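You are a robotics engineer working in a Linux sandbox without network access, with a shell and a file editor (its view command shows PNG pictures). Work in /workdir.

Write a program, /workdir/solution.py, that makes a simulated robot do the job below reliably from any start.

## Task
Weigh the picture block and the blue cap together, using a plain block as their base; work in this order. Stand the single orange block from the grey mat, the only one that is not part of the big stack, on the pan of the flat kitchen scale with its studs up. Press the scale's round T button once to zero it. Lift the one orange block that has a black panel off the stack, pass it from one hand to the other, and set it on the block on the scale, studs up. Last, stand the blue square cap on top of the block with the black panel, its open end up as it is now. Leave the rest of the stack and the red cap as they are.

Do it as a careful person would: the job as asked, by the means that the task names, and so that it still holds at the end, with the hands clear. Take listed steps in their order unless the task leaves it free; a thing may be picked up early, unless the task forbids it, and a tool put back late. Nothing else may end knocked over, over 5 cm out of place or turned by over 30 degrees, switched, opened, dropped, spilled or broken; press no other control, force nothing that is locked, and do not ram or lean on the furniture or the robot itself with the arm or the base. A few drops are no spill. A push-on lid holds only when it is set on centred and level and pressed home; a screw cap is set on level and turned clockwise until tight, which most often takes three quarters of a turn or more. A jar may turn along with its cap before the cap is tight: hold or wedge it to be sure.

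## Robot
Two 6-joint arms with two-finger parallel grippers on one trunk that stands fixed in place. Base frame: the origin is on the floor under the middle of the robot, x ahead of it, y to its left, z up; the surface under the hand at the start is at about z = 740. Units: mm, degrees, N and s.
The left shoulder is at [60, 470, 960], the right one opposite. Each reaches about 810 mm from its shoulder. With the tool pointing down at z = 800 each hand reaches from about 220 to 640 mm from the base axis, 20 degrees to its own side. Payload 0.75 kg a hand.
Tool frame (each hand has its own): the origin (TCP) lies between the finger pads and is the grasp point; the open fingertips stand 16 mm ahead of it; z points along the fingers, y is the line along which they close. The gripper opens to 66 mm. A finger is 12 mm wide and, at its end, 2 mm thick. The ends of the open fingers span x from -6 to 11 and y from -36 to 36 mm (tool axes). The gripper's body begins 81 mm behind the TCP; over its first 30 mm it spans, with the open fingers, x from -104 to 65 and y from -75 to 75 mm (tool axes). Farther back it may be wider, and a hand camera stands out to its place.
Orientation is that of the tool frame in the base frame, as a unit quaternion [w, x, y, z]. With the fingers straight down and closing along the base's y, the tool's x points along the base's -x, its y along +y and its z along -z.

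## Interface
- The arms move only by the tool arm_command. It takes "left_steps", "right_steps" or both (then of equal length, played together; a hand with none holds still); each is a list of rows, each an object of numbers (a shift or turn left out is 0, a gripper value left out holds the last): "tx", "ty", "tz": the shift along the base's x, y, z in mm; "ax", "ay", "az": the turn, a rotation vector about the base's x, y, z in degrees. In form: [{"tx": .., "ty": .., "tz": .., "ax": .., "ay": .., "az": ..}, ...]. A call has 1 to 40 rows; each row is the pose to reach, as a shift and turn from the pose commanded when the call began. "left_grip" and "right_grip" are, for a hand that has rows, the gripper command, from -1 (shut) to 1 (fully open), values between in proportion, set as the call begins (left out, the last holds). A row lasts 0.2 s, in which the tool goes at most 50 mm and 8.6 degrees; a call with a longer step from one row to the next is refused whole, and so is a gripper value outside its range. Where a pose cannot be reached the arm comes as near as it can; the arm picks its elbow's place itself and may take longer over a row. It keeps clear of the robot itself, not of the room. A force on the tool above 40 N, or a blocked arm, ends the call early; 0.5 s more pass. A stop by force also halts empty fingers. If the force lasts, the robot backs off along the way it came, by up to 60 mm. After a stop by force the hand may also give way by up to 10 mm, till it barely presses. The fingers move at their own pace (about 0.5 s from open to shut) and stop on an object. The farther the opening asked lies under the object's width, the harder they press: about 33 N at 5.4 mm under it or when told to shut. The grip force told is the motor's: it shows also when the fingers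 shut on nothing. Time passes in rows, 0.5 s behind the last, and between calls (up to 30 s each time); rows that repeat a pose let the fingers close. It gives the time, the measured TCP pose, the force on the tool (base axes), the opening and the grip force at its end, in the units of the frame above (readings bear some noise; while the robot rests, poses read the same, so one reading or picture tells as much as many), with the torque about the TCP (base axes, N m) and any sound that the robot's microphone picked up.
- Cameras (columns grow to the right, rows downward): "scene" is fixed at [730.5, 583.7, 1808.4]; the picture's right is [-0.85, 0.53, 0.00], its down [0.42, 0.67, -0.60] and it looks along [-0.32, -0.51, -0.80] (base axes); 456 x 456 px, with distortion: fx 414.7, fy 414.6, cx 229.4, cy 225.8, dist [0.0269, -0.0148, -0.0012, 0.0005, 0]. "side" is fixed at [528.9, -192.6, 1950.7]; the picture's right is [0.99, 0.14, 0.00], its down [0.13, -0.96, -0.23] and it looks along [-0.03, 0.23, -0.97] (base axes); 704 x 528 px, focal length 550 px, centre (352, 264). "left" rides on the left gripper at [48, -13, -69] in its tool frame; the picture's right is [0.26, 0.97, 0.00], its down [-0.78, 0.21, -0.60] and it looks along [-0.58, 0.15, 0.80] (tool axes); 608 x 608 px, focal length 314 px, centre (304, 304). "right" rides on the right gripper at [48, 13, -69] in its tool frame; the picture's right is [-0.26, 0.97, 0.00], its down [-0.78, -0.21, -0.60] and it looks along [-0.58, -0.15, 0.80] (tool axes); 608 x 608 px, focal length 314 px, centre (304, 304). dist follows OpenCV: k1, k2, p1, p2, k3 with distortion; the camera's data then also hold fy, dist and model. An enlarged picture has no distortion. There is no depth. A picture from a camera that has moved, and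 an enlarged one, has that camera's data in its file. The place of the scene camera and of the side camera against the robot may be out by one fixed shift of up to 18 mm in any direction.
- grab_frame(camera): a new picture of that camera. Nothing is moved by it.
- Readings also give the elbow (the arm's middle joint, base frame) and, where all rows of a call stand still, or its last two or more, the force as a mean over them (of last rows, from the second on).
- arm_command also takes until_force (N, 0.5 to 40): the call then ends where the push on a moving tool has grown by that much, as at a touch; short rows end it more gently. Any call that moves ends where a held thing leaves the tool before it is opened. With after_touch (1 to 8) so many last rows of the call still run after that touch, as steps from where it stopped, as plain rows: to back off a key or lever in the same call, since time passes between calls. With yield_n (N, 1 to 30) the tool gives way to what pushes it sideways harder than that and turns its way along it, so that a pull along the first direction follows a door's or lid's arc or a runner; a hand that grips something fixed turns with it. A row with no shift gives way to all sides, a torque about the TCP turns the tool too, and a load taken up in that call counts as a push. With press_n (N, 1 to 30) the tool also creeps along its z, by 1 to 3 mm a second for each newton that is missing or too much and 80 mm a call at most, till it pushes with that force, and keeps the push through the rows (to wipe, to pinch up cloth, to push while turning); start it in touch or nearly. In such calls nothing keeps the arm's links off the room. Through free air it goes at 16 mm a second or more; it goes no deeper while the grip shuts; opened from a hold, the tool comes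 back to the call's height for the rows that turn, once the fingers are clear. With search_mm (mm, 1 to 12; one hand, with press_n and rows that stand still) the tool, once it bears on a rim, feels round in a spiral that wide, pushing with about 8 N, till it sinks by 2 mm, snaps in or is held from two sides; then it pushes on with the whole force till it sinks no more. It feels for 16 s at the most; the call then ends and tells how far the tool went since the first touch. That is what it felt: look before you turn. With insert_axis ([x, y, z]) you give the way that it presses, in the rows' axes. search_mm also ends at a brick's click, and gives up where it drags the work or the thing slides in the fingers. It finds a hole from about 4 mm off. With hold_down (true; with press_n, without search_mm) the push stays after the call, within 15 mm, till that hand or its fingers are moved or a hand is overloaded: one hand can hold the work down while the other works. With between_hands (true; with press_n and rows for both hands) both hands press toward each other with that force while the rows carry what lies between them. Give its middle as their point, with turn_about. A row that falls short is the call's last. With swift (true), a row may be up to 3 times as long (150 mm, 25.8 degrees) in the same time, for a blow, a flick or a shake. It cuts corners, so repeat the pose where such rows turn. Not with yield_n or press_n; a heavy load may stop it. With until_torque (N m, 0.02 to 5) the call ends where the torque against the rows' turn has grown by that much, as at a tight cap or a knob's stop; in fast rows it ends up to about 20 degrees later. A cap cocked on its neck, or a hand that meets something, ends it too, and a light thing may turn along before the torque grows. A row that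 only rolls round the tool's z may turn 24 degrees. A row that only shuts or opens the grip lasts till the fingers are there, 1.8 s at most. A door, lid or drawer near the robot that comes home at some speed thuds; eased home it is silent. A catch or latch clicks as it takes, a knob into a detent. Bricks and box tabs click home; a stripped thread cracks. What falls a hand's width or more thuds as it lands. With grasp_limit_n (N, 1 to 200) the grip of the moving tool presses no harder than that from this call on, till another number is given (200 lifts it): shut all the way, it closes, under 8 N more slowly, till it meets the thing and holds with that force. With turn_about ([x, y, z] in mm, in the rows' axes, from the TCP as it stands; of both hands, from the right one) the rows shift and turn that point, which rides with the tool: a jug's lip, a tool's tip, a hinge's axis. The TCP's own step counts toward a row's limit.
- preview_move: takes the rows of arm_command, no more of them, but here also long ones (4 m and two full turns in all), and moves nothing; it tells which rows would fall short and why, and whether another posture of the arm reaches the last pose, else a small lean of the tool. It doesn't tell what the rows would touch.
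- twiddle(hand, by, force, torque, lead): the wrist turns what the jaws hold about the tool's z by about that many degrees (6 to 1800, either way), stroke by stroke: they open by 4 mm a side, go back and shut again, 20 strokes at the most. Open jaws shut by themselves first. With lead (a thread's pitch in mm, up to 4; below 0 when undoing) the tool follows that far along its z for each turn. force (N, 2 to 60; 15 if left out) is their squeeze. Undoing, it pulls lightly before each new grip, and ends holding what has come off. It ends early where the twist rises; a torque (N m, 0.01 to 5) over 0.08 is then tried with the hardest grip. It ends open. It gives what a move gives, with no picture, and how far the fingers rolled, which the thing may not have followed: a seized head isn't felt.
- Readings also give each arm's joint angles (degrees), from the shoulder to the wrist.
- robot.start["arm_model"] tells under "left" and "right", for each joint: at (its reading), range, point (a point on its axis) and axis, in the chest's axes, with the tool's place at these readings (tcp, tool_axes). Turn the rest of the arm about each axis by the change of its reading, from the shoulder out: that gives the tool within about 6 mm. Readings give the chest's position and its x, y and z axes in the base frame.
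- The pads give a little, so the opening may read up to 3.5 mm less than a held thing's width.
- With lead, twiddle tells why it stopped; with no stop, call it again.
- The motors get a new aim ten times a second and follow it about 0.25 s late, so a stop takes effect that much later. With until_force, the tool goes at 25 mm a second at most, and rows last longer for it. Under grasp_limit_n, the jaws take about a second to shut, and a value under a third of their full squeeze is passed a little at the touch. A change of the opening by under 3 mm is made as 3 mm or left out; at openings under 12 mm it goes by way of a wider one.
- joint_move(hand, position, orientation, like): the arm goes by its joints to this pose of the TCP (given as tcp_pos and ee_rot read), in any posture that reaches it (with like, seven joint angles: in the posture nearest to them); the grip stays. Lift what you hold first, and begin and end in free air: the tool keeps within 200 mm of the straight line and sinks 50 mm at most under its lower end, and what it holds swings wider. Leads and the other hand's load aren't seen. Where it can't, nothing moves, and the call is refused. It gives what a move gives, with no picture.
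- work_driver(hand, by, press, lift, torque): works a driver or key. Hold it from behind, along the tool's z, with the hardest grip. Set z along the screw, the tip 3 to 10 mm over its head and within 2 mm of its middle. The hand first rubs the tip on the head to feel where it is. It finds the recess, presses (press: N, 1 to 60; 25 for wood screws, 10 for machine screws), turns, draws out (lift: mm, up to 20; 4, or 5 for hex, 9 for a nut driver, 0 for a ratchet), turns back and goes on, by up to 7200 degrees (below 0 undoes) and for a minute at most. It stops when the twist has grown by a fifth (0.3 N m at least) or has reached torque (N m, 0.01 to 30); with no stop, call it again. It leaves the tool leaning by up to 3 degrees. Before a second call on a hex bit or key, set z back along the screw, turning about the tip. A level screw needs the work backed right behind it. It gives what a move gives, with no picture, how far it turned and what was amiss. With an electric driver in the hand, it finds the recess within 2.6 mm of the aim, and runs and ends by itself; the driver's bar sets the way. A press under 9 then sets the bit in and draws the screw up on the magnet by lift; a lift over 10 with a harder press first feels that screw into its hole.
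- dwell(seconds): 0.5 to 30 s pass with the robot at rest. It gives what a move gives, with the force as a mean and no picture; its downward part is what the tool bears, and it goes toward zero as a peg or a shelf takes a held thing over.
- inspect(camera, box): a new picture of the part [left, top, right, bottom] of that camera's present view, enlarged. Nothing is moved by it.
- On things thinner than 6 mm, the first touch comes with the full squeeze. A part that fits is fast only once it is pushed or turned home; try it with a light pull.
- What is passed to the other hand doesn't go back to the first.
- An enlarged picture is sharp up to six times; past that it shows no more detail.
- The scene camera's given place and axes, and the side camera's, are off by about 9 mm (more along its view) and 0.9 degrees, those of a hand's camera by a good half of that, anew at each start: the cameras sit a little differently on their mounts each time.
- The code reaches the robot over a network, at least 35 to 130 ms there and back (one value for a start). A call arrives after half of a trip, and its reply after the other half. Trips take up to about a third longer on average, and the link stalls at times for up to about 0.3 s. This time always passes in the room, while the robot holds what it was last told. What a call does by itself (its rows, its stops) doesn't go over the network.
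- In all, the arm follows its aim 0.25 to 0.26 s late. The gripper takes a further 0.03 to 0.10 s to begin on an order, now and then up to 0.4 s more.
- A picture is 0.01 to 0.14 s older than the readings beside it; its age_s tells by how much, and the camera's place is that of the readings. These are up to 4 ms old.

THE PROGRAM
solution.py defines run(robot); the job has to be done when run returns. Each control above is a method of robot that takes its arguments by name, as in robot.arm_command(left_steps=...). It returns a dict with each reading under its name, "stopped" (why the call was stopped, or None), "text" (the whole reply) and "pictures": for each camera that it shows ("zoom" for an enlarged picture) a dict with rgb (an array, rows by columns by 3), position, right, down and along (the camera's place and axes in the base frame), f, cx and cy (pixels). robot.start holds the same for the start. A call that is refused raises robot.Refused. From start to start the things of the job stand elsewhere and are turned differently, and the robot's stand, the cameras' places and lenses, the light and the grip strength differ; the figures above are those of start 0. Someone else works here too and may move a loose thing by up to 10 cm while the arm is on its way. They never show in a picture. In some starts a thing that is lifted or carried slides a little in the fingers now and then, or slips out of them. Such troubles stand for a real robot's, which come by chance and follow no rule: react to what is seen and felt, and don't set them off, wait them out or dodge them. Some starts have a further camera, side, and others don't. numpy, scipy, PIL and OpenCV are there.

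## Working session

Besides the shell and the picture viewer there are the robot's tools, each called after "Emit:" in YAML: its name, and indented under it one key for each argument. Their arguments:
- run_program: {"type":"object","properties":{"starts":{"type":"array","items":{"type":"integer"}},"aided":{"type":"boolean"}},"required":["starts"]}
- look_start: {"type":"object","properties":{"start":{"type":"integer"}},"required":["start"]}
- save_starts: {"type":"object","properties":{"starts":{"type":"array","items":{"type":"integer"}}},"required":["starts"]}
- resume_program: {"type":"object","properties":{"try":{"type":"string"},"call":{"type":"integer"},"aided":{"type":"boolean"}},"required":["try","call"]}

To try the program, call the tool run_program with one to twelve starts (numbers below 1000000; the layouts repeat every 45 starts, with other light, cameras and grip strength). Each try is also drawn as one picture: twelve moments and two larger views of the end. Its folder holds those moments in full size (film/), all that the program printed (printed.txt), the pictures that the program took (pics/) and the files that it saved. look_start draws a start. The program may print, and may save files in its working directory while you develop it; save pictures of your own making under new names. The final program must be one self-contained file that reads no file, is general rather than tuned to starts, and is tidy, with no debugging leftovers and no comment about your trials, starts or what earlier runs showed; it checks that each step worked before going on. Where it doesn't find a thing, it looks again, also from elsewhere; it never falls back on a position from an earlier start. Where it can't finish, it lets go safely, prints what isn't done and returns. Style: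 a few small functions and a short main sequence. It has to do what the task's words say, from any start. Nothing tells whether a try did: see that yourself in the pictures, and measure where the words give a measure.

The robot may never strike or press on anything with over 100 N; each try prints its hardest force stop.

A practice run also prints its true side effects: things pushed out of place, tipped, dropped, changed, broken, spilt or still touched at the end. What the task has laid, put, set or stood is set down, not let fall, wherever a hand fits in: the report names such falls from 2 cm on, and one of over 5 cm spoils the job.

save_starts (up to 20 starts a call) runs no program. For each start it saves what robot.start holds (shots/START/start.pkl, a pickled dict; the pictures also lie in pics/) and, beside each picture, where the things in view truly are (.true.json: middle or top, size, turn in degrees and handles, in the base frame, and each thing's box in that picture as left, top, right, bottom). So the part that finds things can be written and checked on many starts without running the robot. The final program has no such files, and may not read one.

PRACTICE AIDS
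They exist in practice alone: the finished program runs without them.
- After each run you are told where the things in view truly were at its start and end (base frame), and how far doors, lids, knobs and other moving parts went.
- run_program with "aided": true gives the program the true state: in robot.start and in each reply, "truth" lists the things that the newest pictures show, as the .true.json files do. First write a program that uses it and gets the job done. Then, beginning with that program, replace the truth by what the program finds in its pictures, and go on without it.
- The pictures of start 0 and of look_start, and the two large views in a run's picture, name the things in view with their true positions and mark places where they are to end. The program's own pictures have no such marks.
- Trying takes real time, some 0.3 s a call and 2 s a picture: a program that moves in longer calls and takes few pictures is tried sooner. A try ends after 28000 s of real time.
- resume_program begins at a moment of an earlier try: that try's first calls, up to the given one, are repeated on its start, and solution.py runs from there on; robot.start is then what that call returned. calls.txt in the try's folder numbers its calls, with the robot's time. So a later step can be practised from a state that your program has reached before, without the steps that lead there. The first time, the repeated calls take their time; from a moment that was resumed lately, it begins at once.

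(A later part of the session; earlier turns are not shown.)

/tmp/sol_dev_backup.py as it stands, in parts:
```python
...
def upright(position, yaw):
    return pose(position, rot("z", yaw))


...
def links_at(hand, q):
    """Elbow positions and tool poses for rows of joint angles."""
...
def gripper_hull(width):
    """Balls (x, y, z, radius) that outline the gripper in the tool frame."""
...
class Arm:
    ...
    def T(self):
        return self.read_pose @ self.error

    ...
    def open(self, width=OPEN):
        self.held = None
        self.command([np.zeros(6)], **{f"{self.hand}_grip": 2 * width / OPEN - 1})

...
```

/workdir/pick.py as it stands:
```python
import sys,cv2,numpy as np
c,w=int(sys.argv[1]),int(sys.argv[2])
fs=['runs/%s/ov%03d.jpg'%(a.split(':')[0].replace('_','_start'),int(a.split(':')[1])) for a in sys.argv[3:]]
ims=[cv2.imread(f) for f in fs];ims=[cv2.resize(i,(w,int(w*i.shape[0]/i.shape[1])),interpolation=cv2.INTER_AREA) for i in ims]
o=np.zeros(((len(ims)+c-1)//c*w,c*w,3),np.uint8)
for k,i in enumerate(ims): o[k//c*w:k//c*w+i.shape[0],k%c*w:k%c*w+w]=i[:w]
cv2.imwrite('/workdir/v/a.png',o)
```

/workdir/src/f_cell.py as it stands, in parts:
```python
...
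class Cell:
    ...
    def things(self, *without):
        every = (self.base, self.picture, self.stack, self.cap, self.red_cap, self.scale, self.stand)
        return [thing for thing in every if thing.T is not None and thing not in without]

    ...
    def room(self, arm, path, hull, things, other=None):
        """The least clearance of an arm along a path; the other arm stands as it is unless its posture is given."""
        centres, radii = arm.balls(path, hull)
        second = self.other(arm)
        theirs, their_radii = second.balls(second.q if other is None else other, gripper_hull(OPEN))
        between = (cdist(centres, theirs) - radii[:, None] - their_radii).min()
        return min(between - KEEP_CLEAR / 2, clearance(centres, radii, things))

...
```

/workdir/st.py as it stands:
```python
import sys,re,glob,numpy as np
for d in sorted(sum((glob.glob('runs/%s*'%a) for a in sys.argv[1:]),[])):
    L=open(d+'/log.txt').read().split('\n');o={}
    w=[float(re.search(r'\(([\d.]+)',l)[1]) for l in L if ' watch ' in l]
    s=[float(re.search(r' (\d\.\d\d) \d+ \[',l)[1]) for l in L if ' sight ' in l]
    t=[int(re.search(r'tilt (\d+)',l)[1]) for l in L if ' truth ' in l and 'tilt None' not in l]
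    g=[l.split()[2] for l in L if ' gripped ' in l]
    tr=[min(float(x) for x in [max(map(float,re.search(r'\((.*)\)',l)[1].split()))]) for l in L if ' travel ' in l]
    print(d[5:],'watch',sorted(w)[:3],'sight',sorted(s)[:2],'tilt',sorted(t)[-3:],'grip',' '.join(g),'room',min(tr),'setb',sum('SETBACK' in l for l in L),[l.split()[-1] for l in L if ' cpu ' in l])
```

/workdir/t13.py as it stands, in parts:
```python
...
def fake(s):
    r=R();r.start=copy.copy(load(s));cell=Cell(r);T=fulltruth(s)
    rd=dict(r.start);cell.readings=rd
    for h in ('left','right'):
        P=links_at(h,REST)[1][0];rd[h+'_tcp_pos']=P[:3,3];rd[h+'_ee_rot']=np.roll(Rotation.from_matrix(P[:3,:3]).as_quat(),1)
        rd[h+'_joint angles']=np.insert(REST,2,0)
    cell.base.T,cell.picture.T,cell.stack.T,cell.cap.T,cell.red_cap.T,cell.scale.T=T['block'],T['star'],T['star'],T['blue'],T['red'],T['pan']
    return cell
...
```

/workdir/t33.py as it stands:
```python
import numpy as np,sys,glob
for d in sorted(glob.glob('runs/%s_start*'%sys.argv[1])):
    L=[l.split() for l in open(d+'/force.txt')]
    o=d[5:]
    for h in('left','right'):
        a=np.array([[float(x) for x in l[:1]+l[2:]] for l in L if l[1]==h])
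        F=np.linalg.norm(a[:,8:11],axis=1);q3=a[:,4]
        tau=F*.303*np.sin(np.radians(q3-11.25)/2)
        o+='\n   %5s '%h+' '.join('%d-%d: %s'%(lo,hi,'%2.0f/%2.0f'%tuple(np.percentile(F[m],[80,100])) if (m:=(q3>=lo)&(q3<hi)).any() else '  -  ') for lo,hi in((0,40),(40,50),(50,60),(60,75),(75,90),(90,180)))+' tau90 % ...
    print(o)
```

```bash
cd /workdir && grep -B14 -A16 "no way to carry" runs/066_start33/log.txt | grep -v "recheck\|locate" | cut -c1-200;  grep -h delivery runs/066*/log.txt | awk '{print $3}' | tr '\n' ' '; python3 t33.py 066; python3 st.py 066
```

```text
224.8 STEP standing the blue cap on top
224.8 plan blue cap 5.39 right [ 74.7   6.6 118.5 -44.8  75.4 125.4] [366.6  43.8 984.6] False
224.8 travel right (35 35 35 35) 35
235.7 sight #58 blue cap 1.00 99 [-5.5  3.8  2.  -0.  -0.  -0.1]
238.1 sight #59 blue cap 1.00 99 [ 1.2 -3.7 -2.5  0.   0.4  0.4]
241.7 gripped 7.00 33.40 [-0.1  0.3 -0.9  0.1 -0.3  0.2]
243.4 delivery 2.85
243.4 carry [ 61.5  13.1 124.3 -55.   60.2 128.9] [ 58.2  23.   57.3  18.7  57.8 -25.7] 47.57 z [ 43 153 289 289 289 289 289]
248.8 watch #61 blue cap (0.93) [ 22.6   2.7  -7.9   2.4 -19.    0.6] 18.10
248.8 truth blue cap (334.00 -182.00 1065.00) -85.00 tilt 15 | est [ 327.3 -187.1 1061.5] 94.97 18.10
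248.8 SETBACK there is no way to carry the blue cap ((block (368.00 49.00 821.00) -160.00 0) (star block (371.00 47.00 923.00) -160.00 0) (cap marker (334.00 -182.00 1065.00) -85.00 15) (scale (349.00
248.8 STEP standing the blue cap on top
248.8 delivery inf
248.8 carry [ 66.5  -3.4  93.8 -41.   70.5  69.9] [  34.9    9.2  119.    33.4   53.4 -105.3] 34.18 z [276 254 209 163 116  69]
248.8 watch #63 blue cap (0.94) [0.2 2.3 1.2 0.  0.1 0.4] 18.03
248.8 truth blue cap (334.00 -181.00 1066.00) -85.00 tilt 15 | est [ 327.6 -184.9 1062.8] 95.40 18.03
248.8 carry [ 66.5  -3.4  93.8 -41.   70.5  69.9] [  34.8    9.5  118.9   33.6   53.  -105.3] 33.92 z [278 255 209 163 117  69]
0.90 inf 11.32 2.78 3.27 3.59 2.67 0.58 14.42 2.70 0.60 inf 11.01 2.65 0.86 1.43 2.85 inf 2.92 2.81 5.74 2.34 3.32 1.48 1.34 2.70 1.76 4.12 2.62 0.61 inf 5.33 2.79 2.41 2.05 2.50 066_start115
    left 0-40: 29/29 40-50:   -   50-60:   -   60-75: 21/23 75-90: 20/22 90-180: 14/24 tau90 3.6
   right 0-40:   -   40-50: 32/32 50-60: 21/26 60-75: 24/27 75-90: 19/23 90-180: 15/21 tau90 3.5
066_start127
    left 0-40: 27/27 40-50: 30/30 50-60:  6/ 6 60-75: 23/27 75-90: 19/21 90-180: 14/19 tau90 3.4
   right 0-40:   -   40-50: 34/34 50-60: 24/31 60-75: 26/29 75-90: 19/22 90-180: 13/20 tau90 3.6
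066_start160
    left 0-40: 29/29 40-50:   -   50-60:   -   60-75: 21/29 75-90: 19/22 90-180: 13/24 tau90 3.5
   right 0-40:   -   40-50: 14/14 50-60: 19/28 60-75: 22/27 75-90: 20/25 90-180: 17/20 tau90 3.7
066_start25
    left 0-40: 29/29 40-50:   -   50-60:   -   60-75: 21/27 75-90: 20/22 90-180: 13/17 tau90 3.6
   right 0-40:   -   40-50:   -   50-60:   -   60-75: 19/24 75-90: 19/23 90-180: 15/20 tau90 3.5
066_start33
    left 0-40: 28/28 40-50:   -   50-60:   -   60-75: 19/28 75-90: 18/24 90-180: 11/17 tau90 3.7
   right 0-40:   -   40-50:   -   50-60: 25/25 60-75: 24/28 75-90: 20/23 90-180: 14/20 tau90 3.6
066_start46
    left 0-40: 24/28 40-50:   -   50-60:   -   60-75: 21/24 75-90: 18/22 90-180: 15/21 tau90 3.2
   right 0-40:   -   40-50: 31/31 50-60: 27/33 60-75: 20/25 75-90: 20/21 90-180: 13/17 tau90 3.3
066_start57
    left 0-40: 33/33 40-50:   -   50-60:   -   60-75: 22/28 75-90: 18/21 90-180: 13/19 tau90 3.6
   right 0-40:   -   40-50:   -   50-60:   -   60-75: 24/25 75-90: 18/21 90-180: 15/19 tau90 3.6
066_start61
    left 0-40: 28/28 40-50:  1/ 1 50-60:   -   60-75: 21/24 75-90: 16/20 90-180: 15/18 tau90 3.2
   right 0-40:   -   40-50: 30/30 50-60: 19/26 60-75: 23/25 75-90: 17/22 90-180: 15/18 tau90 3.3
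066_start70
    left 0-40: 29/29 40-50:   -   50-60: 18/22 60-75: 20/26 75-90: 18/22 90-180: 13/17 tau90 3.3
   right 0-40:   -   40-50:   -   50-60: 18/21 60-75: 14/22 75-90: 18/23 90-180: 15/20 tau90 3.5
066_start82
    left 0-40: 27/27 40-50: 30/30 50-60: 21/29 60-75: 22/28 75-90: 17/19 90-180: 14/21 tau90 3.3
   right 0-40:   -   40-50:   -   50-60: 27/34 60-75: 25/29 75-90: 21/22 90-180: 15/19 tau90 3.6
066_start115 watch [0.78, 0.8, 0.82] sight [0.7, 0.72] tilt [4, 4, 6] grip 53.00 53.20 53.20 52.40 53.00 7.00 room 35.0 setb 0 ['71.60']
066_start127 watch [0.76, 0.84, 0.85] sight [0.74, 0.75] tilt [2, 3, 3] grip 52.60 53.20 52.80 52.60 7.00 room 34.84 setb 0 ['83.60']
066_start160 watch [0.93, 0.93, 0.94] sight [0.79, 0.85] tilt [4, 5, 7] grip 52.40 52.60 52.80 53.00 50.40 50.80 7.00 room 35.0 setb 2 ['96.80']
066_start25 watch [0.81, 0.84, 0.84] sight [0.62, 0.63] tilt [4, 6, 13] grip 53.10 53.10 52.80 51.90 52.80 7.20 room 15.41 setb 0 ['75.84']
066_start33 watch [0.58, 0.61, 0.69] sight [0.84, 0.88] tilt [3, 15, 15] grip 52.80 53.10 52.80 7.00 7.00 room 35.0 setb 2 ['79.57']
066_start46 watch [0.9, 0.9, 0.91] sight [0.66, 0.7] tilt [6, 10, 33] grip 53.40 53.10 52.50 7.40 7.40 room 35.0 setb 1 ['54.34']
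066_start57 watch [0.87, 0.89, 0.9] sight [0.81, 0.86] tilt [6, 6, 7] grip 52.10 52.70 52.90 7.00 room 29.3 setb 0 ['50.26']
066_start61 watch [0.9, 0.92, 0.95] sight [0.61, 0.63] tilt [2, 5, 10] grip 53.30 53.00 52.00 7.30 room 35.0 setb 0 ['50.46']
066_start70 watch [0.84, 0.85, 0.88] sight [0.6, 0.65] tilt [3, 3, 7] grip 53.30 52.60 53.30 52.60 52.90 7.20 room 35.0 setb 0 ['73.17']
066_start82 watch [0.84, 0.85, 0.88] sight [0.9, 0.9] tilt [2, 4, 14] grip 52.80 53.50 53.10 52.80 7.30 7.30 room 33.94 setb 0 ['180.50']
```

```bash
cd /workdir && ls -d runs/0[4-6]*_start* | wc -l; grep -h "slipped" runs/0[4-6]*_start*/printed.txt | sort | uniq -c; for f in runs/0[3-6]*_start*/log.txt; do grep -m1 "not found standing" $f | grep -E "\) (8[0-9]|9[0-9]|1[0-9][0-9]|[3-7][0-9])\)|None" | sed "s|^|${f:5:14} |" | cut -c1-330; done
```

```text
146
     15     if 'slipped' not in _seen[-1] and _seen.count(_seen[-1])>=3: raise Enough()
      1 Setback: the blue cap slipped out of the left hand
     26 Setback: the picture block slipped out of the left hand
      2 Setback: the picture block slipped out of the right hand
      3 Setback: the plain block slipped out of the left hand
     21 Setback: the plain block slipped out of the right hand
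```

```bash
cd /workdir && cat src/b_shapes.py; sed -n 20,80p src/a_geom.py; grep -l "Not done" runs/*/printed.txt
```

```text
# ---------------------------------------------------------------- shapes of the things

TABLE = 740.0
LENGTH, WIDTH, BODY, STUD_TOP, STUD_X = 203.0, 101.0, 102.0, 127.0, 50.8
CAP_SIDE, CAP_HEIGHT, CAP_WALL = 86.0, 94.0, 9.0
SCALE_HEIGHT = 18.0
PAN, DISPLAY, BUTTON = (18.0, 0.0, 18.0), (-86.0, 0.0, 18.0), (-86.0, -55.0, 21.0)
STACK_FOOT, STACK_FROM_EDGE = TABLE + 57.0 + BODY, 540.0
ORANGE, BLUE, RED, GREEN, DARKER, ANY = range(6)


class Shape:
    """Rounded, tapered boxes and flat marks, with sample points along their edges."""

    def __init__(self, colour):
        self.colour = colour
        self.planes, self.corners = np.zeros((0, 6, 4)), np.zeros((0, 8, 3))
        self.edges = np.zeros((0, 16))

    def add_edge(self, a, b, face, other, radius, colour, mark, spacing):
        count = max(2, int(norm(b - a) / spacing))
        points = a + np.outer((np.arange(count) + 0.5) / count, b - a)
        owner = -1 if mark else len(self.planes)
        rest = np.r_[unit(b - a), face, other, radius, colour, mark, owner]
        self.edges = np.vstack([self.edges, np.c_[points, np.tile(rest, (count, 1))]])

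    def add_box(self, foot, base, top, height, radius, spacing=5.0):
        """A box from a rectangle `base` around `foot` up to a rectangle `top`."""
        ring = np.array([(1, 1), (-1, 1), (-1, -1), (1, -1)])
        v = np.vstack([np.c_[ring * (np.array(size) / 2 - radius), [z] * 4]
                       for size, z in ((base, radius), (top, height - radius))]) + foot
        faces = [(3, 2, 1, 0), (4, 5, 6, 7)] + [(i, (i + 1) % 4, (i + 1) % 4 + 4, i + 4) for i in range(4)]
        normals = [unit(np.cross(v[f[1]] - v[f[0]], v[f[2]] - v[f[1]])) for f in faces]
        for i, j in product(range(6), repeat=2):
            shared = sorted(set(faces[i]) & set(faces[j]))
            if i < j and len(shared) == 2 and spacing:
                self.add_edge(*v[shared], normals[i], normals[j], radius, self.colour, False, spacing)
        planes = [np.r_[n, n @ v[f[0]] + 0.8 * radius] for n, f in zip(normals, faces)]
        self.planes = np.concatenate([self.planes, [planes]])
        self.corners = np.concatenate([self.corners, [v + radius * np.sign(v - v.mean(0))]])
        return self

    def add_mark(self, points, facing, colour, spacing=4.0):
        """A line on a face; seen from outside, `colour` lies on its left."""
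        points = np.array(points, float)
            self.add_edge(a, b, facing, unit(np.cross(b - a, facing)), 0.0, colour, True, spacing)
        return self


def add_block(shape, x=0.0, y=0.0, z=0.0, spacing=5.0):
    shape.add_box((x, y, z), (LENGTH, WIDTH), (LENGTH, WIDTH), BODY, 3.0, spacing)
    for side in (-1, 1):
        shape.add_box((x + side * STUD_X, y, z + BODY - 5), (57.5, 57.5), (48.5, 48.5), STUD_TOP - BODY + 5, 5.0,
                      spacing * 0.7)
    return shape


def picture_block_shape():
    """The black panel covers most of the -y face and a strip of the top."""
    near, far, strip, face = -92.5, 79.5, -30.5, -WIDTH / 2
    shape = add_block(Shape(ORANGE))
    x, y, z = shape.edges[:, :3].T
    shape.edges = shape.edges[~((x > near - 3) & (x < far + 3) & (y < face + 5) & (z < BODY))]
    shape.add_mark([(near, face + 3, BODY), (near, strip, BODY), (far, strip, BODY), (far, face + 3, BODY)],
                   (0, 0, 1), ORANGE, 3.0)
    return shape.add_mark([(far, face, BODY - 3), (far, face, 4), (near, face, 4), (near, face, BODY - 3)],
                          (0, -1, 0), ORANGE)


def stack_shape():
    """The blocks around the picture block, in its frame."""
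    shape = Shape(ORANGE)
    for row, column, level in product(range(4), range(2), range(2)):
        if not (level == 0 and (column == 1 and row < 2 or row == 0)):
            add_block(shape, column * (LENGTH + 2), row * (WIDTH + 2), -level * BODY, 10.0)
    return shape.add_box((102, 660, -160), (410, 600), (410, 600), 390, 0, 0)


def stand_shape():
    """The robot's own stand: its plate, the arms' feet and the mast."""
    shape = Shape(ANY).add_box((-70, 0, TABLE), (470, 1240), (470, 1240), 62, 0, 0)
    for foot, side, height in (((60, 470), 130, 230), ((60, -470), 130, 230), ((-237, 0), 90, 1200)):
        shape.add_box((*foot, TABLE), (side, side), (side, side), height, 0, 0)
    return shape


def cap_shape(colour):
    return Shape(colour).add_box((0, 0, 0), (CAP_SIDE,) * 2, (CAP_SIDE,) * 2, CAP_HEIGHT, 2.5, 4.0)


def scale_shape():
    shape = Shape(ANY).add_box((0, 0, 0), (200, 150), (200, 150), SCALE_HEIGHT - 3, 1.0, 0)
    rim = [(sx * 88 + 20 * np.cos(a), sy * 64 + 20 * np.sin(a), SCALE_HEIGHT - 1)
           for k, (sx, sy) in enumerate([(1, 1), (-1, 1), (-1, -1), (1, -1)])
           for a in np.radians(90 * k + np.array([0, 30, 60, 90]))]
    window = [np.add(DISPLAY, (x, y, 0)) for x, y in [(12, 30), (-12, 30), (-12, -30), (12, -30), (12, 30)]]
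    disc = [np.add(BUTTON, (9 * np.cos(a), 9 * np.sin(a), -1.5)) for a in np.linspace(0, 2 * np.pi, 17)]
    shape.add_mark(rim + rim[:1], (0, 0, 1), ANY, 8.0)
    return shape.add_mark(window, (0, 0, 1), GREEN, 3.0).add_mark(disc, (0, 0, 1), DARKER)


def finger_lines(width):
    """The outline of the two fingers as their camera sees it, in the tool frame."""
    line = np.array([(18.6, 22.0, -30), (9.26, 1.6, 16), (8.9, 0.05, 16), (-0.4, 0, 16), (-16.8, 4.4, -30)])
    line[:, 1] += width / 2
    return line, line[::-1] * (1, -1, 1)


def finger_shape(width, mount):
    """The fingers' outline in the frame of a camera on this mount."""
    shape = Shape(ANY)
    for line in finger_lines(width):
        line = apply(inv(mount), line)
        for a, b in zip(line, line[1:]):
            if norm(b - a) > 3:
                shape.add_mark([a, b], -unit(a + b), ANY, 2.0 if norm(b - a) > 20 else 1.0)
    return shape


class Thing:
    """A shape at a pose, if that is known. The arms keep `margin` farther from it.

    Carried, it hovers `hover` above its places. Its haunts are where it stood or was being taken.
    After a slip or a miss it is in doubt: it is then sought everywhere and has to be seen more clearly."""

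    def __init__(self, name, shape, T=None, margin=0.0, hover=0.0):
        self.name, self.shape, self.T, self.margin, self.hover = name, shape, T, margin, shift(z=hover)
        self.haunts, self.doubt = [], 0.0

    @property
    def middle(self):
        return apply(self.T, self.shape.corners[0].mean(0))



# ---------------------------------------------------------------- geometry

inv, norm = np.linalg.inv, np.linalg.norm


def rot(axes, angles):
    return Rotation.from_euler(axes, angles, degrees=True).as_matrix()


def pose(position=(0, 0, 0), rotation=np.eye(3)):
    T = np.eye(4)
    T[:3, :3], T[:3, 3] = rotation, position
    return T


def shift(x=0.0, y=0.0, z=0.0):
    return pose((x, y, z))


def upright(position, yaw):
    return pose(position, rot("z", yaw))


def yaw_of(T):
    return np.degrees(np.arctan2(T[1, 0], T[0, 0]))


def tilt_of(T):
    return np.degrees(np.arccos(np.clip(T[..., 2, 2], -1, 1)))


def apply(T, points):
    return np.asarray(points, float) @ T[:3, :3].T + T[:3, 3]


def unit(v):
    return v / np.maximum(norm(v, axis=-1, keepdims=True), 1e-9)


def step_between(A, B):
    """Shift and rotation vector, in base axes, that take pose A to pose B."""
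    turn = Rotation.from_matrix(B[:3, :3] @ A[:3, :3].T).as_rotvec(degrees=True)
    return np.r_[B[:3, 3] - A[:3, 3], turn]


def stepped(A, step):
    return pose(A[:3, 3] + step[:3], Rotation.from_rotvec(step[3:], degrees=True).as_matrix() @ A[:3, :3])


def gap(A, B):
    """Distance and angle between two poses."""
    step = step_between(A, B)
    return norm(step[:3]), norm(step[3:])


runs/022_start0/printed.txt
runs/022_start25/printed.txt
runs/022_start6/printed.txt
runs/059_start37/printed.txt
```

```bash
cd /workdir && python3 - <<'E'
import re,glob
n=0;tot=0
for f in sorted(glob.glob('runs/0[3-9]*_start*/log.txt')):
    tot+=1
    L=open(f).read().split('\n')
    slips=[i for i,l in enumerate(L) if 'SETBACK' in l and 'slipped' in l]
    n+=len(slips)
    bad=None
    for i,l in enumerate(L):
        if 'SETBACK' in l and 'not found' in l:
            t=re.findall(r'\((block|star block|cap marker) \(([^)]*)\) (\S+) (\S+?)\)',l)
            t=[x for x in t if x[3] not in('None',) and float(x[3])>20]
            if t: bad=(i,t)
    if bad:
        lost=[l[:70] for l in L[:bad[0]] if ' lost ' in l]
        print(f[5:-8],bad[1],lost[-1:] )
print(n,tot)
E
```

```text
041_start28 [('star block', '756.00 51.00 790.00', '117.00', '90')] ['207.0 lost picture block [716.8 272.7 980.1] 0.00 52.20 None']
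041_start63 [('star block', '728.00 136.00 790.00', '91.00', '90')] ['186.3 lost picture block [747.  192.6 973.9] 0.00 51.40 None']
044_start12 [('star block', '707.00 -136.00 790.00', '71.00', '90')] ['148.1 lost picture block [740.3 225.1 979. ] 0.00 51.20 stopped in row']
049_start25 [('star block', '765.00 205.00 802.00', '68.00', '137')] ['197.5 lost picture block [749.4 344.6 975.2] 0.00 53.10 stopped in row']
51 138
```

Emit:
run_program:
  starts: [180,182,183,184,185,186,187,188,189,190,191,193]
  aided: true

```text
start 180: the program ran to its end; ended at 282 s after 269 calls; force stops 0; side effects: none; picture: runs/067_start180/film.png
truly, at the start (base frame, mm): block middle [675.0, -210.0, 803.0], turned 135.0 degrees; scale pan top [398.0, -30.0, 758.0], turned -90.0 degrees; scale tare button middle [294.0, -85.0, 759.0], slid to -0.0 (shut 0.0, open 2.0); star block middle [744.0, 233.0, 962.0], turned -93.0 degrees; cap marker middle [350.0, -236.0, 787.0], turned 116.0 degrees
truly, at the end (base frame, mm): block middle [399.0, -28.0, 821.0], turned -161.0 degrees; scale tare button middle [294.0, -85.0, 759.0], slid to -0.0 (shut 0.0, open 2.0); star block middle [401.0, -29.0, 923.0], turned -161.0 degrees; cap marker middle [399.0, -29.0, 1034.0], turned 79.0 degrees
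truly, parts that move: scale tare button slides from 0 (shut) to 2 (open) mm: -0 at the start, -0 to 2 on the way, -0 at the end

start 182: the program ran to its end; ended at 337 s after 272 calls; force stops 0; side effects: none; picture: runs/067_start182/film.png
truly, at the start (base frame, mm): block middle [617.0, -308.0, 803.0], turned 20.0 degrees; scale pan top [348.0, 149.0, 758.0], turned -90.0 degrees; scale tare button middle [244.0, 94.0, 759.0], slid to -0.0 (shut 0.0, open 2.0); star block middle [694.0, 283.0, 962.0], turned -93.0 degrees; cap marker middle [318.0, -177.0, 787.0], turned 103.0 degrees; cap marker middle [340.0, 369.0, 787.0], turned -90.0 degrees
truly, at the end (base frame, mm): block middle [357.0, 149.0, 821.0], turned 30.0 degrees; scale tare button middle [244.0, 94.0, 759.0], slid to -0.0 (shut 0.0, open 2.0); star block middle [356.0, 146.0, 923.0], turned -150.0 degrees; cap marker middle [357.0, 146.0, 1034.0], turned 135.0 degrees
truly, parts that move: scale tare button slides from 0 (shut) to 2 (open) mm: -0 at the start, -0 to 2 on the way, -0 at the end
Setback: the blue cap is not where it was

start 183: the program ran to its end; ended at 292 s after 256 calls; force stops 0; side effects: none; picture: runs/067_start183/film.png
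truly, at the start (base frame, mm): block middle [567.0, -220.0, 803.0], turned -62.0 degrees; scale pan top [348.0, -55.0, 758.0], turned -90.0 degrees; star block middle [694.0, 233.0, 962.0], turned -93.0 degrees; cap marker middle [256.0, -275.0, 787.0], turned -75.0 degrees; block middle [702.0, 439.0, 962.0], turned -93.0 degrees
truly, at the end (base frame, mm): block middle [365.0, -57.0, 821.0], turned 10.0 degrees; scale pan top [348.0, -55.0, 758.0], turned -90.0 degrees; scale tare button middle [244.0, -110.0, 759.0], slid to -0.0 (shut 0.0, open 2.0); star block middle [364.0, -59.0, 923.0], turned -170.0 degrees; cap marker middle [362.0, -62.0, 1034.0], turned -140.0 degrees
truly, parts that move: scale tare button slides from 0 (shut) to 2 (open) mm: -0 at the start, -0 to 2 on the way, -0 at the end

start 184: the program ran to its end; ended at 308 s after 275 calls; force stops 0; side effects: none; picture: runs/067_start184/film.png
truly, at the start (base frame, mm): block middle [561.0, -322.0, 803.0], turned -10.0 degrees; scale pan top [348.0, -105.0, 758.0], turned -90.0 degrees; scale tare button middle [244.0, -160.0, 759.0], slid to -0.0 (shut 0.0, open 2.0); star block middle [694.0, 183.0, 962.0], turned -93.0 degrees; cap marker middle [382.0, -435.0, 787.0], turned 63.0 degrees
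truly, at the end (base frame, mm): block middle [366.0, -104.0, 821.0], turned 10.0 degrees; scale pan top [348.0, -105.0, 758.0], turned -90.0 degrees; scale tare button middle [244.0, -160.0, 759.0], slid to -0.0 (shut 0.0, open 2.0); star block middle [364.0, -104.0, 923.0], turned -169.0 degrees; cap marker middle [360.0, -103.0, 1034.0], turned 86.0 degrees
truly, parts that move: scale tare button slides from 0 (shut) to 2 (open) mm: -0 at the start, -0 to 2 on the way, -0 at the end

start 185: the program ran to its end; ended at 415 s after 349 calls; force stops 0; side effects: none; picture: runs/067_start185/film.png
truly, at the start (base frame, mm): block middle [622.0, -276.0, 803.0], turned -11.0 degrees; scale pan top [398.0, 89.0, 758.0], turned -90.0 degrees; scale tare button middle [294.0, 34.0, 759.0], slid to -0.0 (shut 0.0, open 2.0); star block middle [744.0, 233.0, 962.0], turned -93.0 degrees; cap marker middle [383.0, -117.0, 787.0], turned 92.0 degrees; cap marker middle [390.0, 309.0, 787.0], turned -90.0 degrees
truly, at the end (base frame, mm): block middle [398.0, 88.0, 821.0], turned 30.0 degrees; scale tare button middle [294.0, 34.0, 759.0], slid to -0.0 (shut 0.0, open 2.0); star block middle [398.0, 87.0, 923.0], turned -150.0 degrees; cap marker middle [398.0, 84.0, 1034.0], turned 59.0 degrees
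truly, parts that move: scale tare button slides from 0 (shut) to 2 (open) mm: -0 at the start, -0 to 2 on the way, -0 at the end
Setback: the picture block slipped out of the left hand

start 186: the program ran to its end; ended at 340 s after 289 calls; force stops 0; side effects: none; picture: runs/067_start186/film.png
truly, at the start (base frame, mm): block middle [606.0, -285.0, 803.0], turned 35.0 degrees; scale pan top [348.0, -94.0, 758.0], turned -90.0 degrees; scale tare button middle [244.0, -149.0, 759.0], slid to -0.0 (shut 0.0, open 2.0); star block middle [694.0, 233.0, 962.0], turned -93.0 degrees; cap marker middle [256.0, -272.0, 787.0], turned 67.0 degrees; block middle [702.0, 439.0, 962.0], turned -93.0 degrees
truly, at the end (base frame, mm): block middle [368.0, -91.0, 821.0], turned 10.0 degrees; scale pan top [348.0, -94.0, 758.0], turned -90.0 degrees; scale tare button middle [244.0, -149.0, 759.0], slid to -0.0 (shut 0.0, open 2.0); star block middle [366.0, -92.0, 923.0], turned -170.0 degrees; cap marker middle [364.0, -90.0, 1034.0], turned -4.0 degrees
truly, parts that move: scale tare button slides from 0 (shut) to 2 (open) mm: -0 at the start, -0 to 2 on the way, -0 at the end
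Setback: the picture block slipped out of the left hand

start 187: the program ran to its end; ended at 267 s after 262 calls; force stops 0; side effects: none; picture: runs/067_start187/film.png
truly, at the start (base frame, mm): block middle [585.0, -233.0, 803.0], turned 63.0 degrees; scale pan top [398.0, 194.0, 758.0], turned -90.0 degrees; scale tare button middle [294.0, 139.0, 759.0], slid to -0.0 (shut 0.0, open 2.0); star block middle [744.0, 283.0, 962.0], turned -93.0 degrees; cap marker middle [274.0, 20.0, 787.0], turned -160.0 degrees; cap marker middle [390.0, 414.0, 787.0], turned -90.0 degrees
truly, at the end (base frame, mm): block middle [401.0, 191.0, 821.0], turned -179.0 degrees; scale tare button middle [294.0, 139.0, 759.0], slid to -0.0 (shut 0.0, open 2.0); star block middle [401.0, 188.0, 923.0], turned -179.0 degrees; cap marker middle [400.0, 189.0, 1034.0], turned -149.0 degrees
truly, parts that move: scale tare button slides from 0 (shut) to 2 (open) mm: -0 at the start, -0 to 2 on the way, -0 at the end

start 188: the program ran to its end; ended at 284 s after 246 calls; force stops 0; side effects: none; picture: runs/067_start188/film.png
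truly, at the start (base frame, mm): block middle [667.0, -342.0, 803.0], turned -160.0 degrees; scale pan top [351.0, 0.0, 758.0], turned -90.0 degrees; scale tare button middle [247.0, -55.0, 759.0], slid to -0.0 (shut 0.0, open 2.0); star block middle [744.0, 233.0, 962.0], turned -93.0 degrees; cap marker middle [381.0, -264.0, 787.0], turned -16.0 degrees
truly, at the end (base frame, mm): block middle [349.0, -1.0, 821.0], turned -150.0 degrees; scale tare button middle [247.0, -55.0, 759.0], slid to -0.0 (shut 0.0, open 2.0); star block middle [348.0, -2.0, 923.0], turned -149.0 degrees; cap marker middle [349.0, -3.0, 1034.0], turned 30.0 degrees
truly, parts that move: scale tare button slides from 0 (shut) to 2 (open) mm: -0 at the start, -0 to 2 on the way, -0 at the end

start 189: the program ran to its end; ended at 289 s after 235 calls; force stops 0; side effects: none; picture: runs/067_start189/film.png
truly, at the start (base frame, mm): block middle [663.0, -336.0, 803.0], turned 27.0 degrees; scale pan top [348.0, -2.0, 758.0], turned -90.0 degrees; scale tare button middle [244.0, -57.0, 759.0], slid to -0.0 (shut 0.0, open 2.0); star block middle [694.0, 183.0, 962.0], turned -93.0 degrees; cap marker middle [295.0, -357.0, 787.0], turned -24.0 degrees
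truly, at the end (base frame, mm): block middle [349.0, -3.0, 821.0], turned 31.0 degrees; star block middle [347.0, -2.0, 923.0], turned -149.0 degrees; cap marker middle [346.0, -5.0, 1034.0], turned 76.0 degrees
truly, parts that move: scale tare button slides from 0 (shut) to 2 (open) mm: -0 at the start, -0 to 2 on the way, -0 at the end

start 190: the program ran to its end; ended at 267 s after 257 calls; force stops 0; side effects: none; picture: runs/067_start190/film.png
truly, at the start (base frame, mm): block middle [502.0, -263.0, 803.0], turned 166.0 degrees; scale pan top [348.0, 147.0, 758.0], turned -90.0 degrees; scale tare button middle [244.0, 92.0, 759.0], slid to -0.0 (shut 0.0, open 2.0); star block middle [694.0, 333.0, 962.0], turned -93.0 degrees; cap marker middle [337.0, -74.0, 787.0], turned 160.0 degrees
truly, at the end (base frame, mm): block middle [357.0, 144.0, 821.0], turned -150.0 degrees; scale tare button middle [244.0, 92.0, 759.0], slid to -0.0 (shut 0.0, open 2.0); star block middle [358.0, 141.0, 923.0], turned -149.0 degrees; cap marker middle [358.0, 141.0, 1034.0], turned 166.0 degrees
truly, parts that move: scale tare button slides from 0 (shut) to 2 (open) mm: -0 at the start, -0 to 2 on the way, -0 at the end

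start 191: the program ran to its end; ended at 274 s after 274 calls; force stops 0; side effects: none; picture: runs/067_start191/film.png
truly, at the start (base frame, mm): block middle [554.0, -173.0, 803.0], turned -9.0 degrees; scale pan top [348.0, 214.0, 758.0], turned -90.0 degrees; scale tare button middle [244.0, 159.0, 759.0], slid to -0.0 (shut 0.0, open 2.0); star block middle [694.0, 283.0, 962.0], turned -93.0 degrees; cap marker middle [372.0, -134.0, 787.0], turned 63.0 degrees
truly, at the end (base frame, mm): block middle [363.0, 209.0, 821.0], turned 1.0 degrees; scale tare button middle [244.0, 159.0, 759.0], slid to -0.0 (shut 0.0, open 2.0); star block middle [361.0, 208.0, 923.0], turned -180.0 degrees; cap marker middle [360.0, 210.0, 1034.0], turned 15.0 degrees
truly, parts that move: scale tare button slides from 0 (shut) to 2 (open) mm: -0 at the start, -0 to 2 on the way, -0 at the end

start 193: the program ran to its end; ended at 337 s after 325 calls; force stops 1, the hardest at 40 N; side effects: none; picture: runs/067_start193/film.png
truly, at the start (base frame, mm): block middle [624.0, -221.0, 803.0], turned 109.0 degrees; scale pan top [398.0, 178.0, 758.0], turned -90.0 degrees; scale tare button middle [294.0, 123.0, 759.0], slid to -0.0 (shut 0.0, open 2.0); star block middle [744.0, 233.0, 962.0], turned -93.0 degrees; cap marker middle [388.0, -22.0, 787.0], turned -20.0 degrees
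truly, at the end (base frame, mm): block middle [410.0, 187.0, 821.0], turned -178.0 degrees; scale tare button middle [294.0, 123.0, 759.0], slid to -0.0 (shut 0.0, open 2.0); star block middle [407.0, 185.0, 923.0], turned -178.0 degrees; cap marker middle [407.0, 186.0, 1034.0], turned -73.0 degrees
truly, parts that move: scale tare button slides from 0 (shut) to 2 (open) mm: -0 at the start, -0 to 2 on the way, -0 at the end
Setback: the left arm was stopped: stopped in row 1 (left hand): the force on the tool passed its limit at 40 N (the readings are from after the stop); the commanded pose is now the measured one
```

```bash
cd /workdir && grep -B16 -A1 "SETBACK" runs/067_start193/log.txt | grep -v "recheck\|locate" | cut -c1-400; grep -B9 -A3 " 1 [01]$" runs/067_start193/force.txt; python3 st.py 067
```

```text
164.0 sight #30 picture block 1.00 99 [  1.3 -11.7   1.2   1.9  -2.   -2. ]
167.1 sight #31 picture block 0.95 99 [-3.5 -2.8 -1.8  0.6 -0.3  0. ]
176.7 gripped 53.10 23.60 [-0.5 -1.5 -4.6  0.  -0.7  0. ]
180.0 carry [ -26.1   29.3   68.7 -121.9  -27.   -67.3] [-49.9  51.7  60.3 -86.4  22.5 -87.3] 0.60 z [230 225 210 182 142  92]
180.0 watch #33 picture block (0.88) [-1.8 -0.8  1.1 -1.   1.1  1.2] 1.34
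180.0 truth picture block (745.00 233.00 1034.00) -91.00 tilt 1 | est [ 750.3  232.5 1035.4] -1.29 1.34
180.0 carry [ -26.1   29.3   68.7 -121.9  -27.   -67.3] [-49.5  52.3  60.4 -90.3  23.7 -81.9] 0.96 z [231 224 204 174 136  89]
187.1 watch #35 picture block (1.00) [ -0.4  20.6 -29.1  12.2   1.4  -1.4] 13.03
187.1 truth picture block (467.00 -180.00 825.00) -166.00 tilt 13 | est [ 472.2 -181.6  826. ] -76.01 13.03
192.4 watch #37 picture block (0.99) [-7.9  5.3 -7.5  3.1  1.4 -1.1] 2.96
192.4 truth picture block (458.00 -188.00 866.00) -166.00 tilt 3 | est [ 463.4 -189.6  866.7] -76.06 2.96
195.6 SETBACK the left arm was stopped: stopped in row 1 (left hand): the force on the tool passed its limit at 40 N (the readings are from after the stop); the commanded pose is now the measured one ((block (410.00 187.00 821.00) -178.00 0) (star block (462.00 -191.00 877.00) -165.00 1) (cap marker (369.00 -43.00 787.00) -27.00 0) (scale (380.00 178.00 749.00) -90.00 0))
185.0 left 44.5 48.0 0.0 62.2 97.7 9.3 78.7 -10.6 11.5 7.6 0 1
187.1 left 49.5 53.4 0.0 60.0 90.0 23.5 82.3 -8.3 12.3 7.1 0 1
189.3 left 49.0 50.4 0.0 68.4 127.0 31.3 47.8 13.7 -16.6 -0.8 0 1
190.1 left 49.0 50.3 0.0 68.6 126.8 31.3 48.3 16.8 -15.0 7.9 0 1
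190.9 left 49.1 50.3 0.0 68.6 126.9 31.6 48.2 4.4 -0.1 13.9 0 1
191.7 left 49.2 50.4 0.0 68.4 125.8 31.0 50.1 -8.4 16.8 15.7 0 1
192.4 left 49.2 50.5 0.0 68.5 127.2 31.7 49.1 7.5 -2.9 18.1 0 1
193.5 left 49.2 50.5 0.0 69.2 133.7 33.9 43.1 3.6 -2.5 21.9 0 1
194.3 left 49.2 50.5 0.0 69.3 133.5 34.2 42.9 -8.6 10.0 25.9 0 1
195.6 left 49.3 50.5 0.0 69.2 133.8 33.9 43.0 1.8 -2.6 1.9 1 1
197.0 left 49.3 48.8 0.0 68.8 129.1 31.3 47.9 -1.2 2.4 -10.5 0 1
203.4 left 48.9 47.2 0.0 68.7 128.4 31.4 48.6 15.0 -19.7 -7.5 0 1
205.4 right -2.7 -8.4 0.0 87.2 31.5 106.8 33.6 -12.0 0.9 -8.8 0 0
067_start180 watch [0.73, 0.73, 0.75] sight [0.81, 0.83] tilt [2, 6, 9] grip 53.00 53.00 53.00 7.10 room 35.0 setb 0 ['74.26']
067_start182 watch [0.78, 0.84, 0.85] sight [0.0, 0.77] tilt [1, 1, 8] grip 53.00 53.00 52.80 7.00 room 35.0 setb 1 ['229.57']
067_start183 watch [0.92, 0.92, 0.93] sight [0.89, 0.9] tilt [2, 2, 5] grip 52.70 53.30 52.70 7.10 room 35.0 setb 0 ['62.34']
067_start184 watch [0.91, 0.91, 0.91] sight [0.7, 0.93] tilt [2, 2, 4] grip 53.40 53.40 53.40 7.00 room 35.0 setb 0 ['92.93']
067_start185 watch [0.8, 0.81, 0.81] sight [0.65, 0.82] tilt [2, 2, 2] grip 52.80 52.50 52.50 52.50 7.30 7.30 room 35.0 setb 1 ['200.64']
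067_start186 watch [0.86, 0.87, 0.87] sight [0.89, 0.92] tilt [2, 2, 3] grip 52.50 52.90 53.30 52.20 7.00 room 35.0 setb 1 ['95.12']
067_start187 watch [0.86, 0.87, 0.91] sight [0.54, 0.9] tilt [3, 8, 8] grip 53.30 52.90 53.30 7.00 room 26.39 setb 0 ['55.76']
067_start188 watch [0.78, 0.81, 0.83] sight [0.78, 0.91] tilt [2, 2, 4] grip 53.10 53.00 53.10 7.20 room 35.0 setb 0 ['80.76']
067_start189 watch [0.84, 0.86, 0.86] sight [0.7, 0.79] tilt [3, 3, 4] grip 53.20 53.20 52.60 7.20 room 35.0 setb 0 ['91.75']
067_start190 watch [0.93, 0.93, 0.93] sight [0.7, 0.84] tilt [2, 2, 11] grip 53.00 51.50 52.60 7.00 room 5.65 setb 0 ['58.60']
067_start191 watch [0.87, 0.88, 0.88] sight [0.87, 0.87] tilt [3, 4, 30] grip 53.10 52.50 51.80 7.00 room 30.67 setb 0 ['47.75']
067_start193 watch [0.84, 0.84, 0.86] sight [0.8, 0.82] tilt [9, 13, 18] grip 53.30 53.10 52.70 7.30 room 22.93 setb 1 ['123.73']
```

```bash
cd /workdir && grep -E "recheck blue|map|plan " runs/067_start193/log.txt | cut -c1-250; python3 pick.py 2 700 067_193:34 067_193:35 067_193:36 067_193:37; grep -E "room|travel" runs/067_start190/log.txt | grep -v "(35 35 35 35) 35" | cut -c1-150
```

```text
 26.5 map #4 plain block ((1.00 494) (0.93 326) (0.94 464) (0.95 311) (0.95 554)) ([ 629.6 -223.   740.6] [748.9 231.5 898.4] [393.3 -23.2 740.1] [394.9 397.1 739.3] [385.3 176.6 740.7])
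 26.5 plan plain block 7.18 right [ 28.4  10.3 135.5  14.4 -36.4  -8.5] [413.3 176.6 758.7] False
117.5 recheck blue cap [-0.3 -0.1 -0.1  0.  -0.   0.1]
117.5 plan 1.98 [-66.1  11.9 105.9  16.3  57.1  15.7]
149.9 recheck blue cap [-0.3 -0.1 -0.1  0.  -0.   0.1]
149.9 plan picture block 11.52 left [-32.8  12.8  95.3 -98.7 -28.4 -91.3] [ 470. -190.  805.] False
197.0 recheck blue cap [-10.4 -13.7   0.    0.    0.    0.1]
203.4 plan picture block 4.11 right [ -5.9  33.7  72.3  64.  103.2  67.6] [416.2 185.6 859.9] False
262.4 recheck blue cap [-10.3  -5.3  -0.5   0.    0.   -6.7]
262.4 plan blue cap 5.98 left [ -76.2   27.8   86.8 -130.1  -44.2  -79.5] [413.2 184.6 987.3] False
336.3 recheck blue cap [-0.9  0.  -0.5 -0.   0.   0.4]
176.6 travel left (5.65 5.65 5.65 5.65) 5.65
212.5 travel left (-7.33 35 -13.91 35) 35
```

View /workdir/v/a.png

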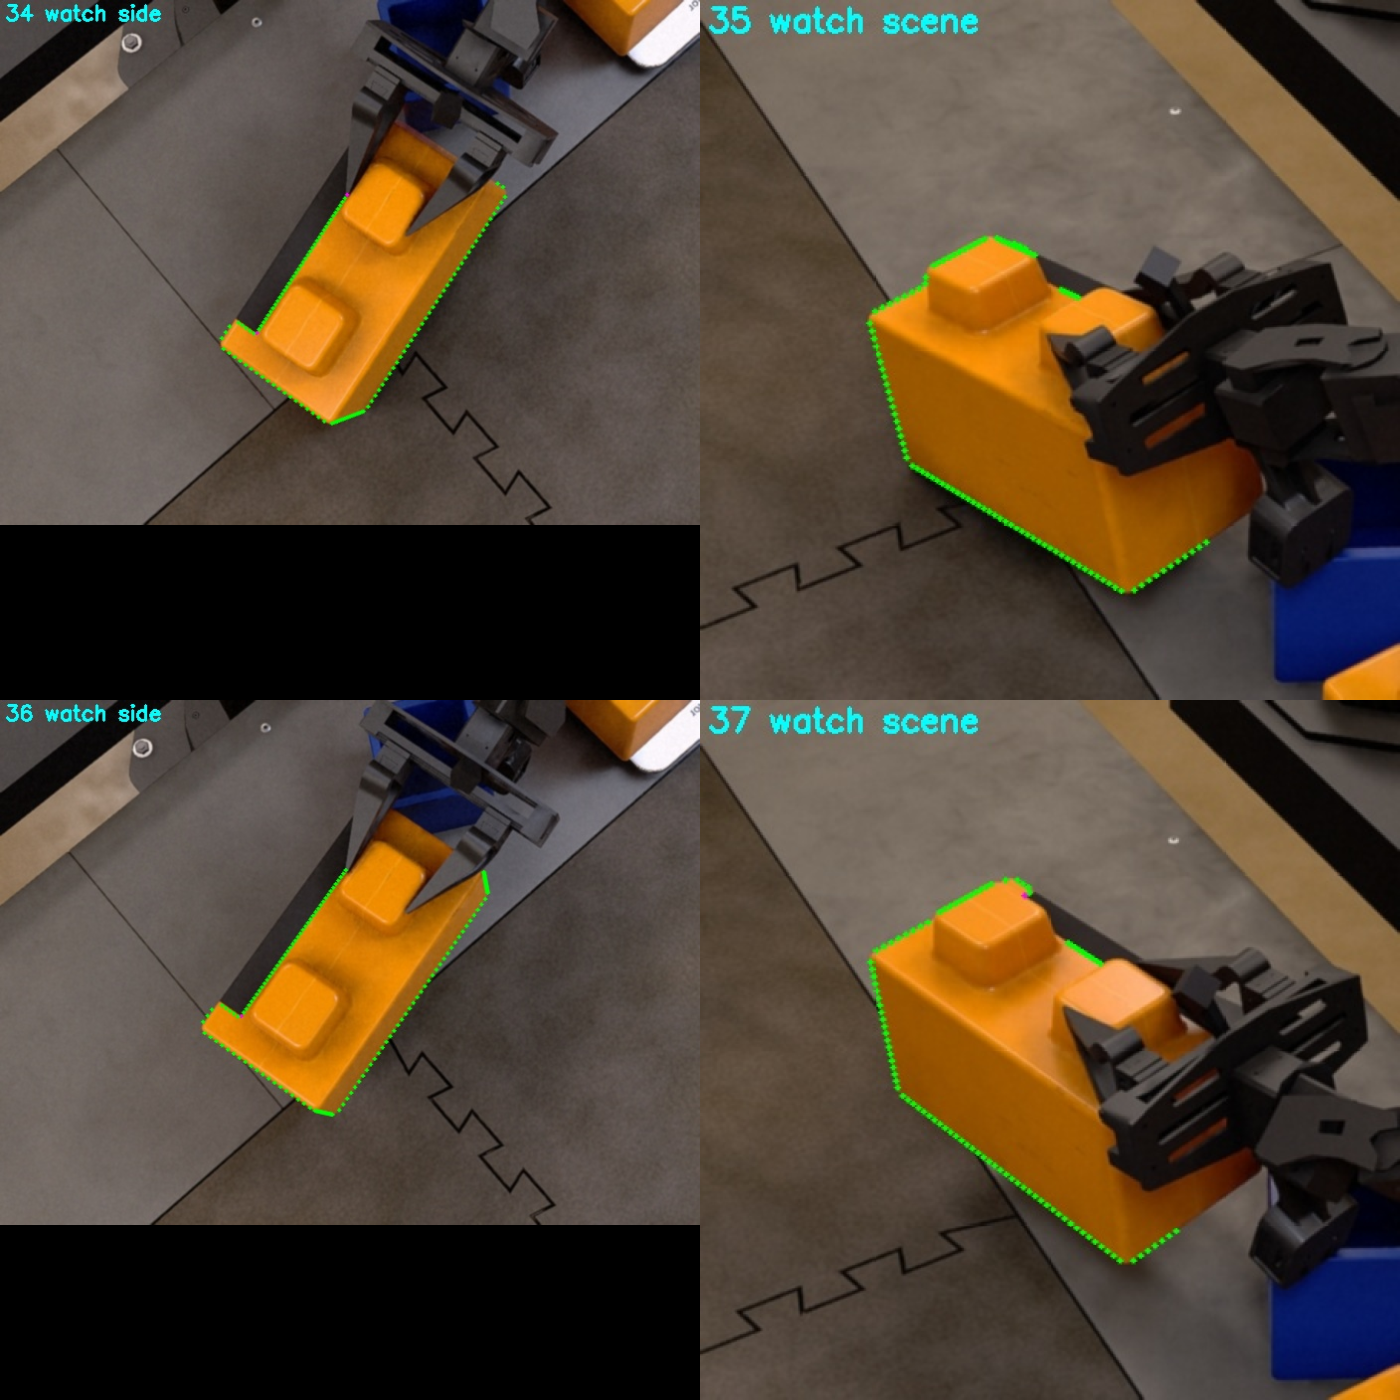

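```bash
cd /workdir && cat > t39.py <<'E'
from t13 import *
c=fake(13)
def setq(c,h,q):
    rd=c.readings;P=links_at(h,q)[1][0];rd[h+'_tcp_pos']=P[:3,3];rd[h+'_ee_rot']=np.roll(Rotation.from_matrix(P[:3,:3]).as_quat(),1)
    rd[h+'_joint angles']=np.insert(np.array(q)*getattr(c,h).signs,2,0)
c.base.T=upright((413,185,759),92);c.cap.T=upright((393.3,-23.2,740),70)
a=c.left
for q in ([49.5,53.4,60.0,90.0,23.5,82.3],[49.0,50.4,68.4,127.0,31.3,47.8],[49.2,50.5,69.3,133.5,34.2,42.9]):
    q=np.array(q)*a.signs;setq(c,'left',q)
    print(a.T[:3,3],np.degrees(np.arccos(-a.T[2,2])),c.room(a,q,gripper_hull(53.),c.things(c.picture)))
E
python3 t39.py; grep -n "carry" runs/067_start19[13]/log.txt | cut -c1-200; grep "tilt [1-9][0-9]" runs/067_start191/log.txt | cut -c1-200
```

```text
[ 467.  -129.1  899.1] 68.64112102935142 -1.7883745913612756
[ 464.4 -121.5  933.2] 82.0876794656378 1.3802639029514694
[ 463.3 -121.8  940.7] 85.68222599715712 1.1825381536315263
runs/067_start191/log.txt:17: 51.9 carry [   6.7   36.4   93.1  -95.9  -66.6 -123.5] [  55.4   47.4   67.5  -87.2  -32.9 -103.1] 32.91 z [57 70 66 66 69 73]
runs/067_start191/log.txt:21: 55.0 carry [  29.6   40.4   80.4  -92.9  -50.7 -112.3] [  55.7   47.    68.2  -86.7  -32.7 -103.7] 32.72 z [70 73 73 73 73 73 73]
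runs/067_start191/log.txt:99:147.3 carry [ -24.1   14.3   91.  -107.   -21.   102.6] [-36.7  30.6  99.6  69.9 -38.5 -48. ] 19.82 z [226 228 178  78  74  70  66]
runs/067_start191/log.txt:103:151.4 carry [-40.2  34.6  89.8 -67.4 -29.3  56.1] [-36.8  30.7  99.8  69.3 -38.4 -48.2] 20.34 z [77 76 72 69 66]
runs/067_start191/log.txt:119:182.3 carry [23.3 44.1 76.  75.9 71.3 67.1] [ 55.2  39.1  59.4  66.   34.8 108.1] 34.80 z [ 60 114 189 189 189 189]
runs/067_start191/log.txt:123:184.5 carry [24.9 35.1 67.6 72.2 74.2 86.1] [ 55.6  39.3  57.9  62.4  35.2 112.4] 35.23 z [184 189 189 189 189 189 189]
runs/067_start191/log.txt:168:235.6 carry [ -68.4   50.5   57.  -136.3  -45.7  -64.3] [ -22.3   -8.3   99.4  -37.4   61.6 -117.1] 0.99 z [ 47 123 231 307 338 329 301]
runs/067_start191/log.txt:173:243.8 carry [ -37.4   11.3   84.9  -69.2   26.4 -100.8] [ -22.6   -7.7   98.6  -37.2   61.5 -117.5] 26.40 z [337 337 321 308 296 291]
runs/067_start193/log.txt:17: 77.2 carry [ 24.5  25.4 114.8  10.  -31.4  -0.2] [ 48.7  50.9  60.6 -93.9 -38.1  85.3] 31.40 z [ 55  77 102 115 114 100  78]
runs/067_start193/log.txt:21: 86.2 carry [ 34.8  36.9  91.2 -33.9 -35.2  36.6] [ 48.3  50.7  62.8 -85.  -39.1  77.5] 30.26 z [104 149 149 149 124]
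runs/067_start193/log.txt:98:180.0 carry [ -26.1   29.3   68.7 -121.9  -27.   -67.3] [-49.9  51.7  60.3 -86.4  22.5 -87.3] 0.60 z [230 225 210 182 142  92]
runs/067_start193/log.txt:102:180.0 carry [ -26.1   29.3   68.7 -121.9  -27.   -67.3] [-49.5  52.3  60.4 -90.3  23.7 -81.9] 0.96 z [231 224 204 174 136  89]
runs/067_start193/log.txt:119:197.0 carry [ -49.3   48.7   68.9 -129.2   31.3  -47.8] [ -49.1   46.5   68.9 -127.6   30.7  -49.2] 30.69 z [ 84  84  84 110 110]
runs/067_start193/log.txt:123:197.0 carry [ -49.3   48.7   68.9 -129.2   31.3  -47.8] [ -49.1   46.7   69.3 -128.3   31.   -48.5] 29.70 z [ 87  87 110 110 109]
runs/067_start193/log.txt:136:226.5 carry [ 4.6 33.9 86.9 70.7 88.6 61.6] [ 48.6  41.4  55.6  72.2  41.4 102. ] 41.43 z [102 161 189 189 189 189 189]
runs/067_start193/log.txt:140:229.9 carry [20.7 25.  83.7 76.  73.2 79.2] [ 47.9  41.9  55.4  73.8  43.3 100.9] 43.28 z [187 189 189 189 189 189 189]
runs/067_start193/log.txt:185:284.6 carry [ -69.    41.3   73.8 -134.5  -39.4  -75.3] [ -30.8   -5.1   94.7  -31.5   60.3 -132.6] 0.46 z [ 45 112 211 286 319 315 295]
runs/067_start193/log.txt:189:287.4 carry [ -62.5   34.2   75.8 -120.1  -23.   -82.2] [ -30.8   -5.4   94.6  -31.2   59.8 -133.3] 0.93 z [142 192 264 309 325 317 299]
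243.8 truth blue cap (450.00 19.00 1116.00) 25.00 tilt 30 | est [ 449.7   19.1 1118.3] 23.79 30.42
```

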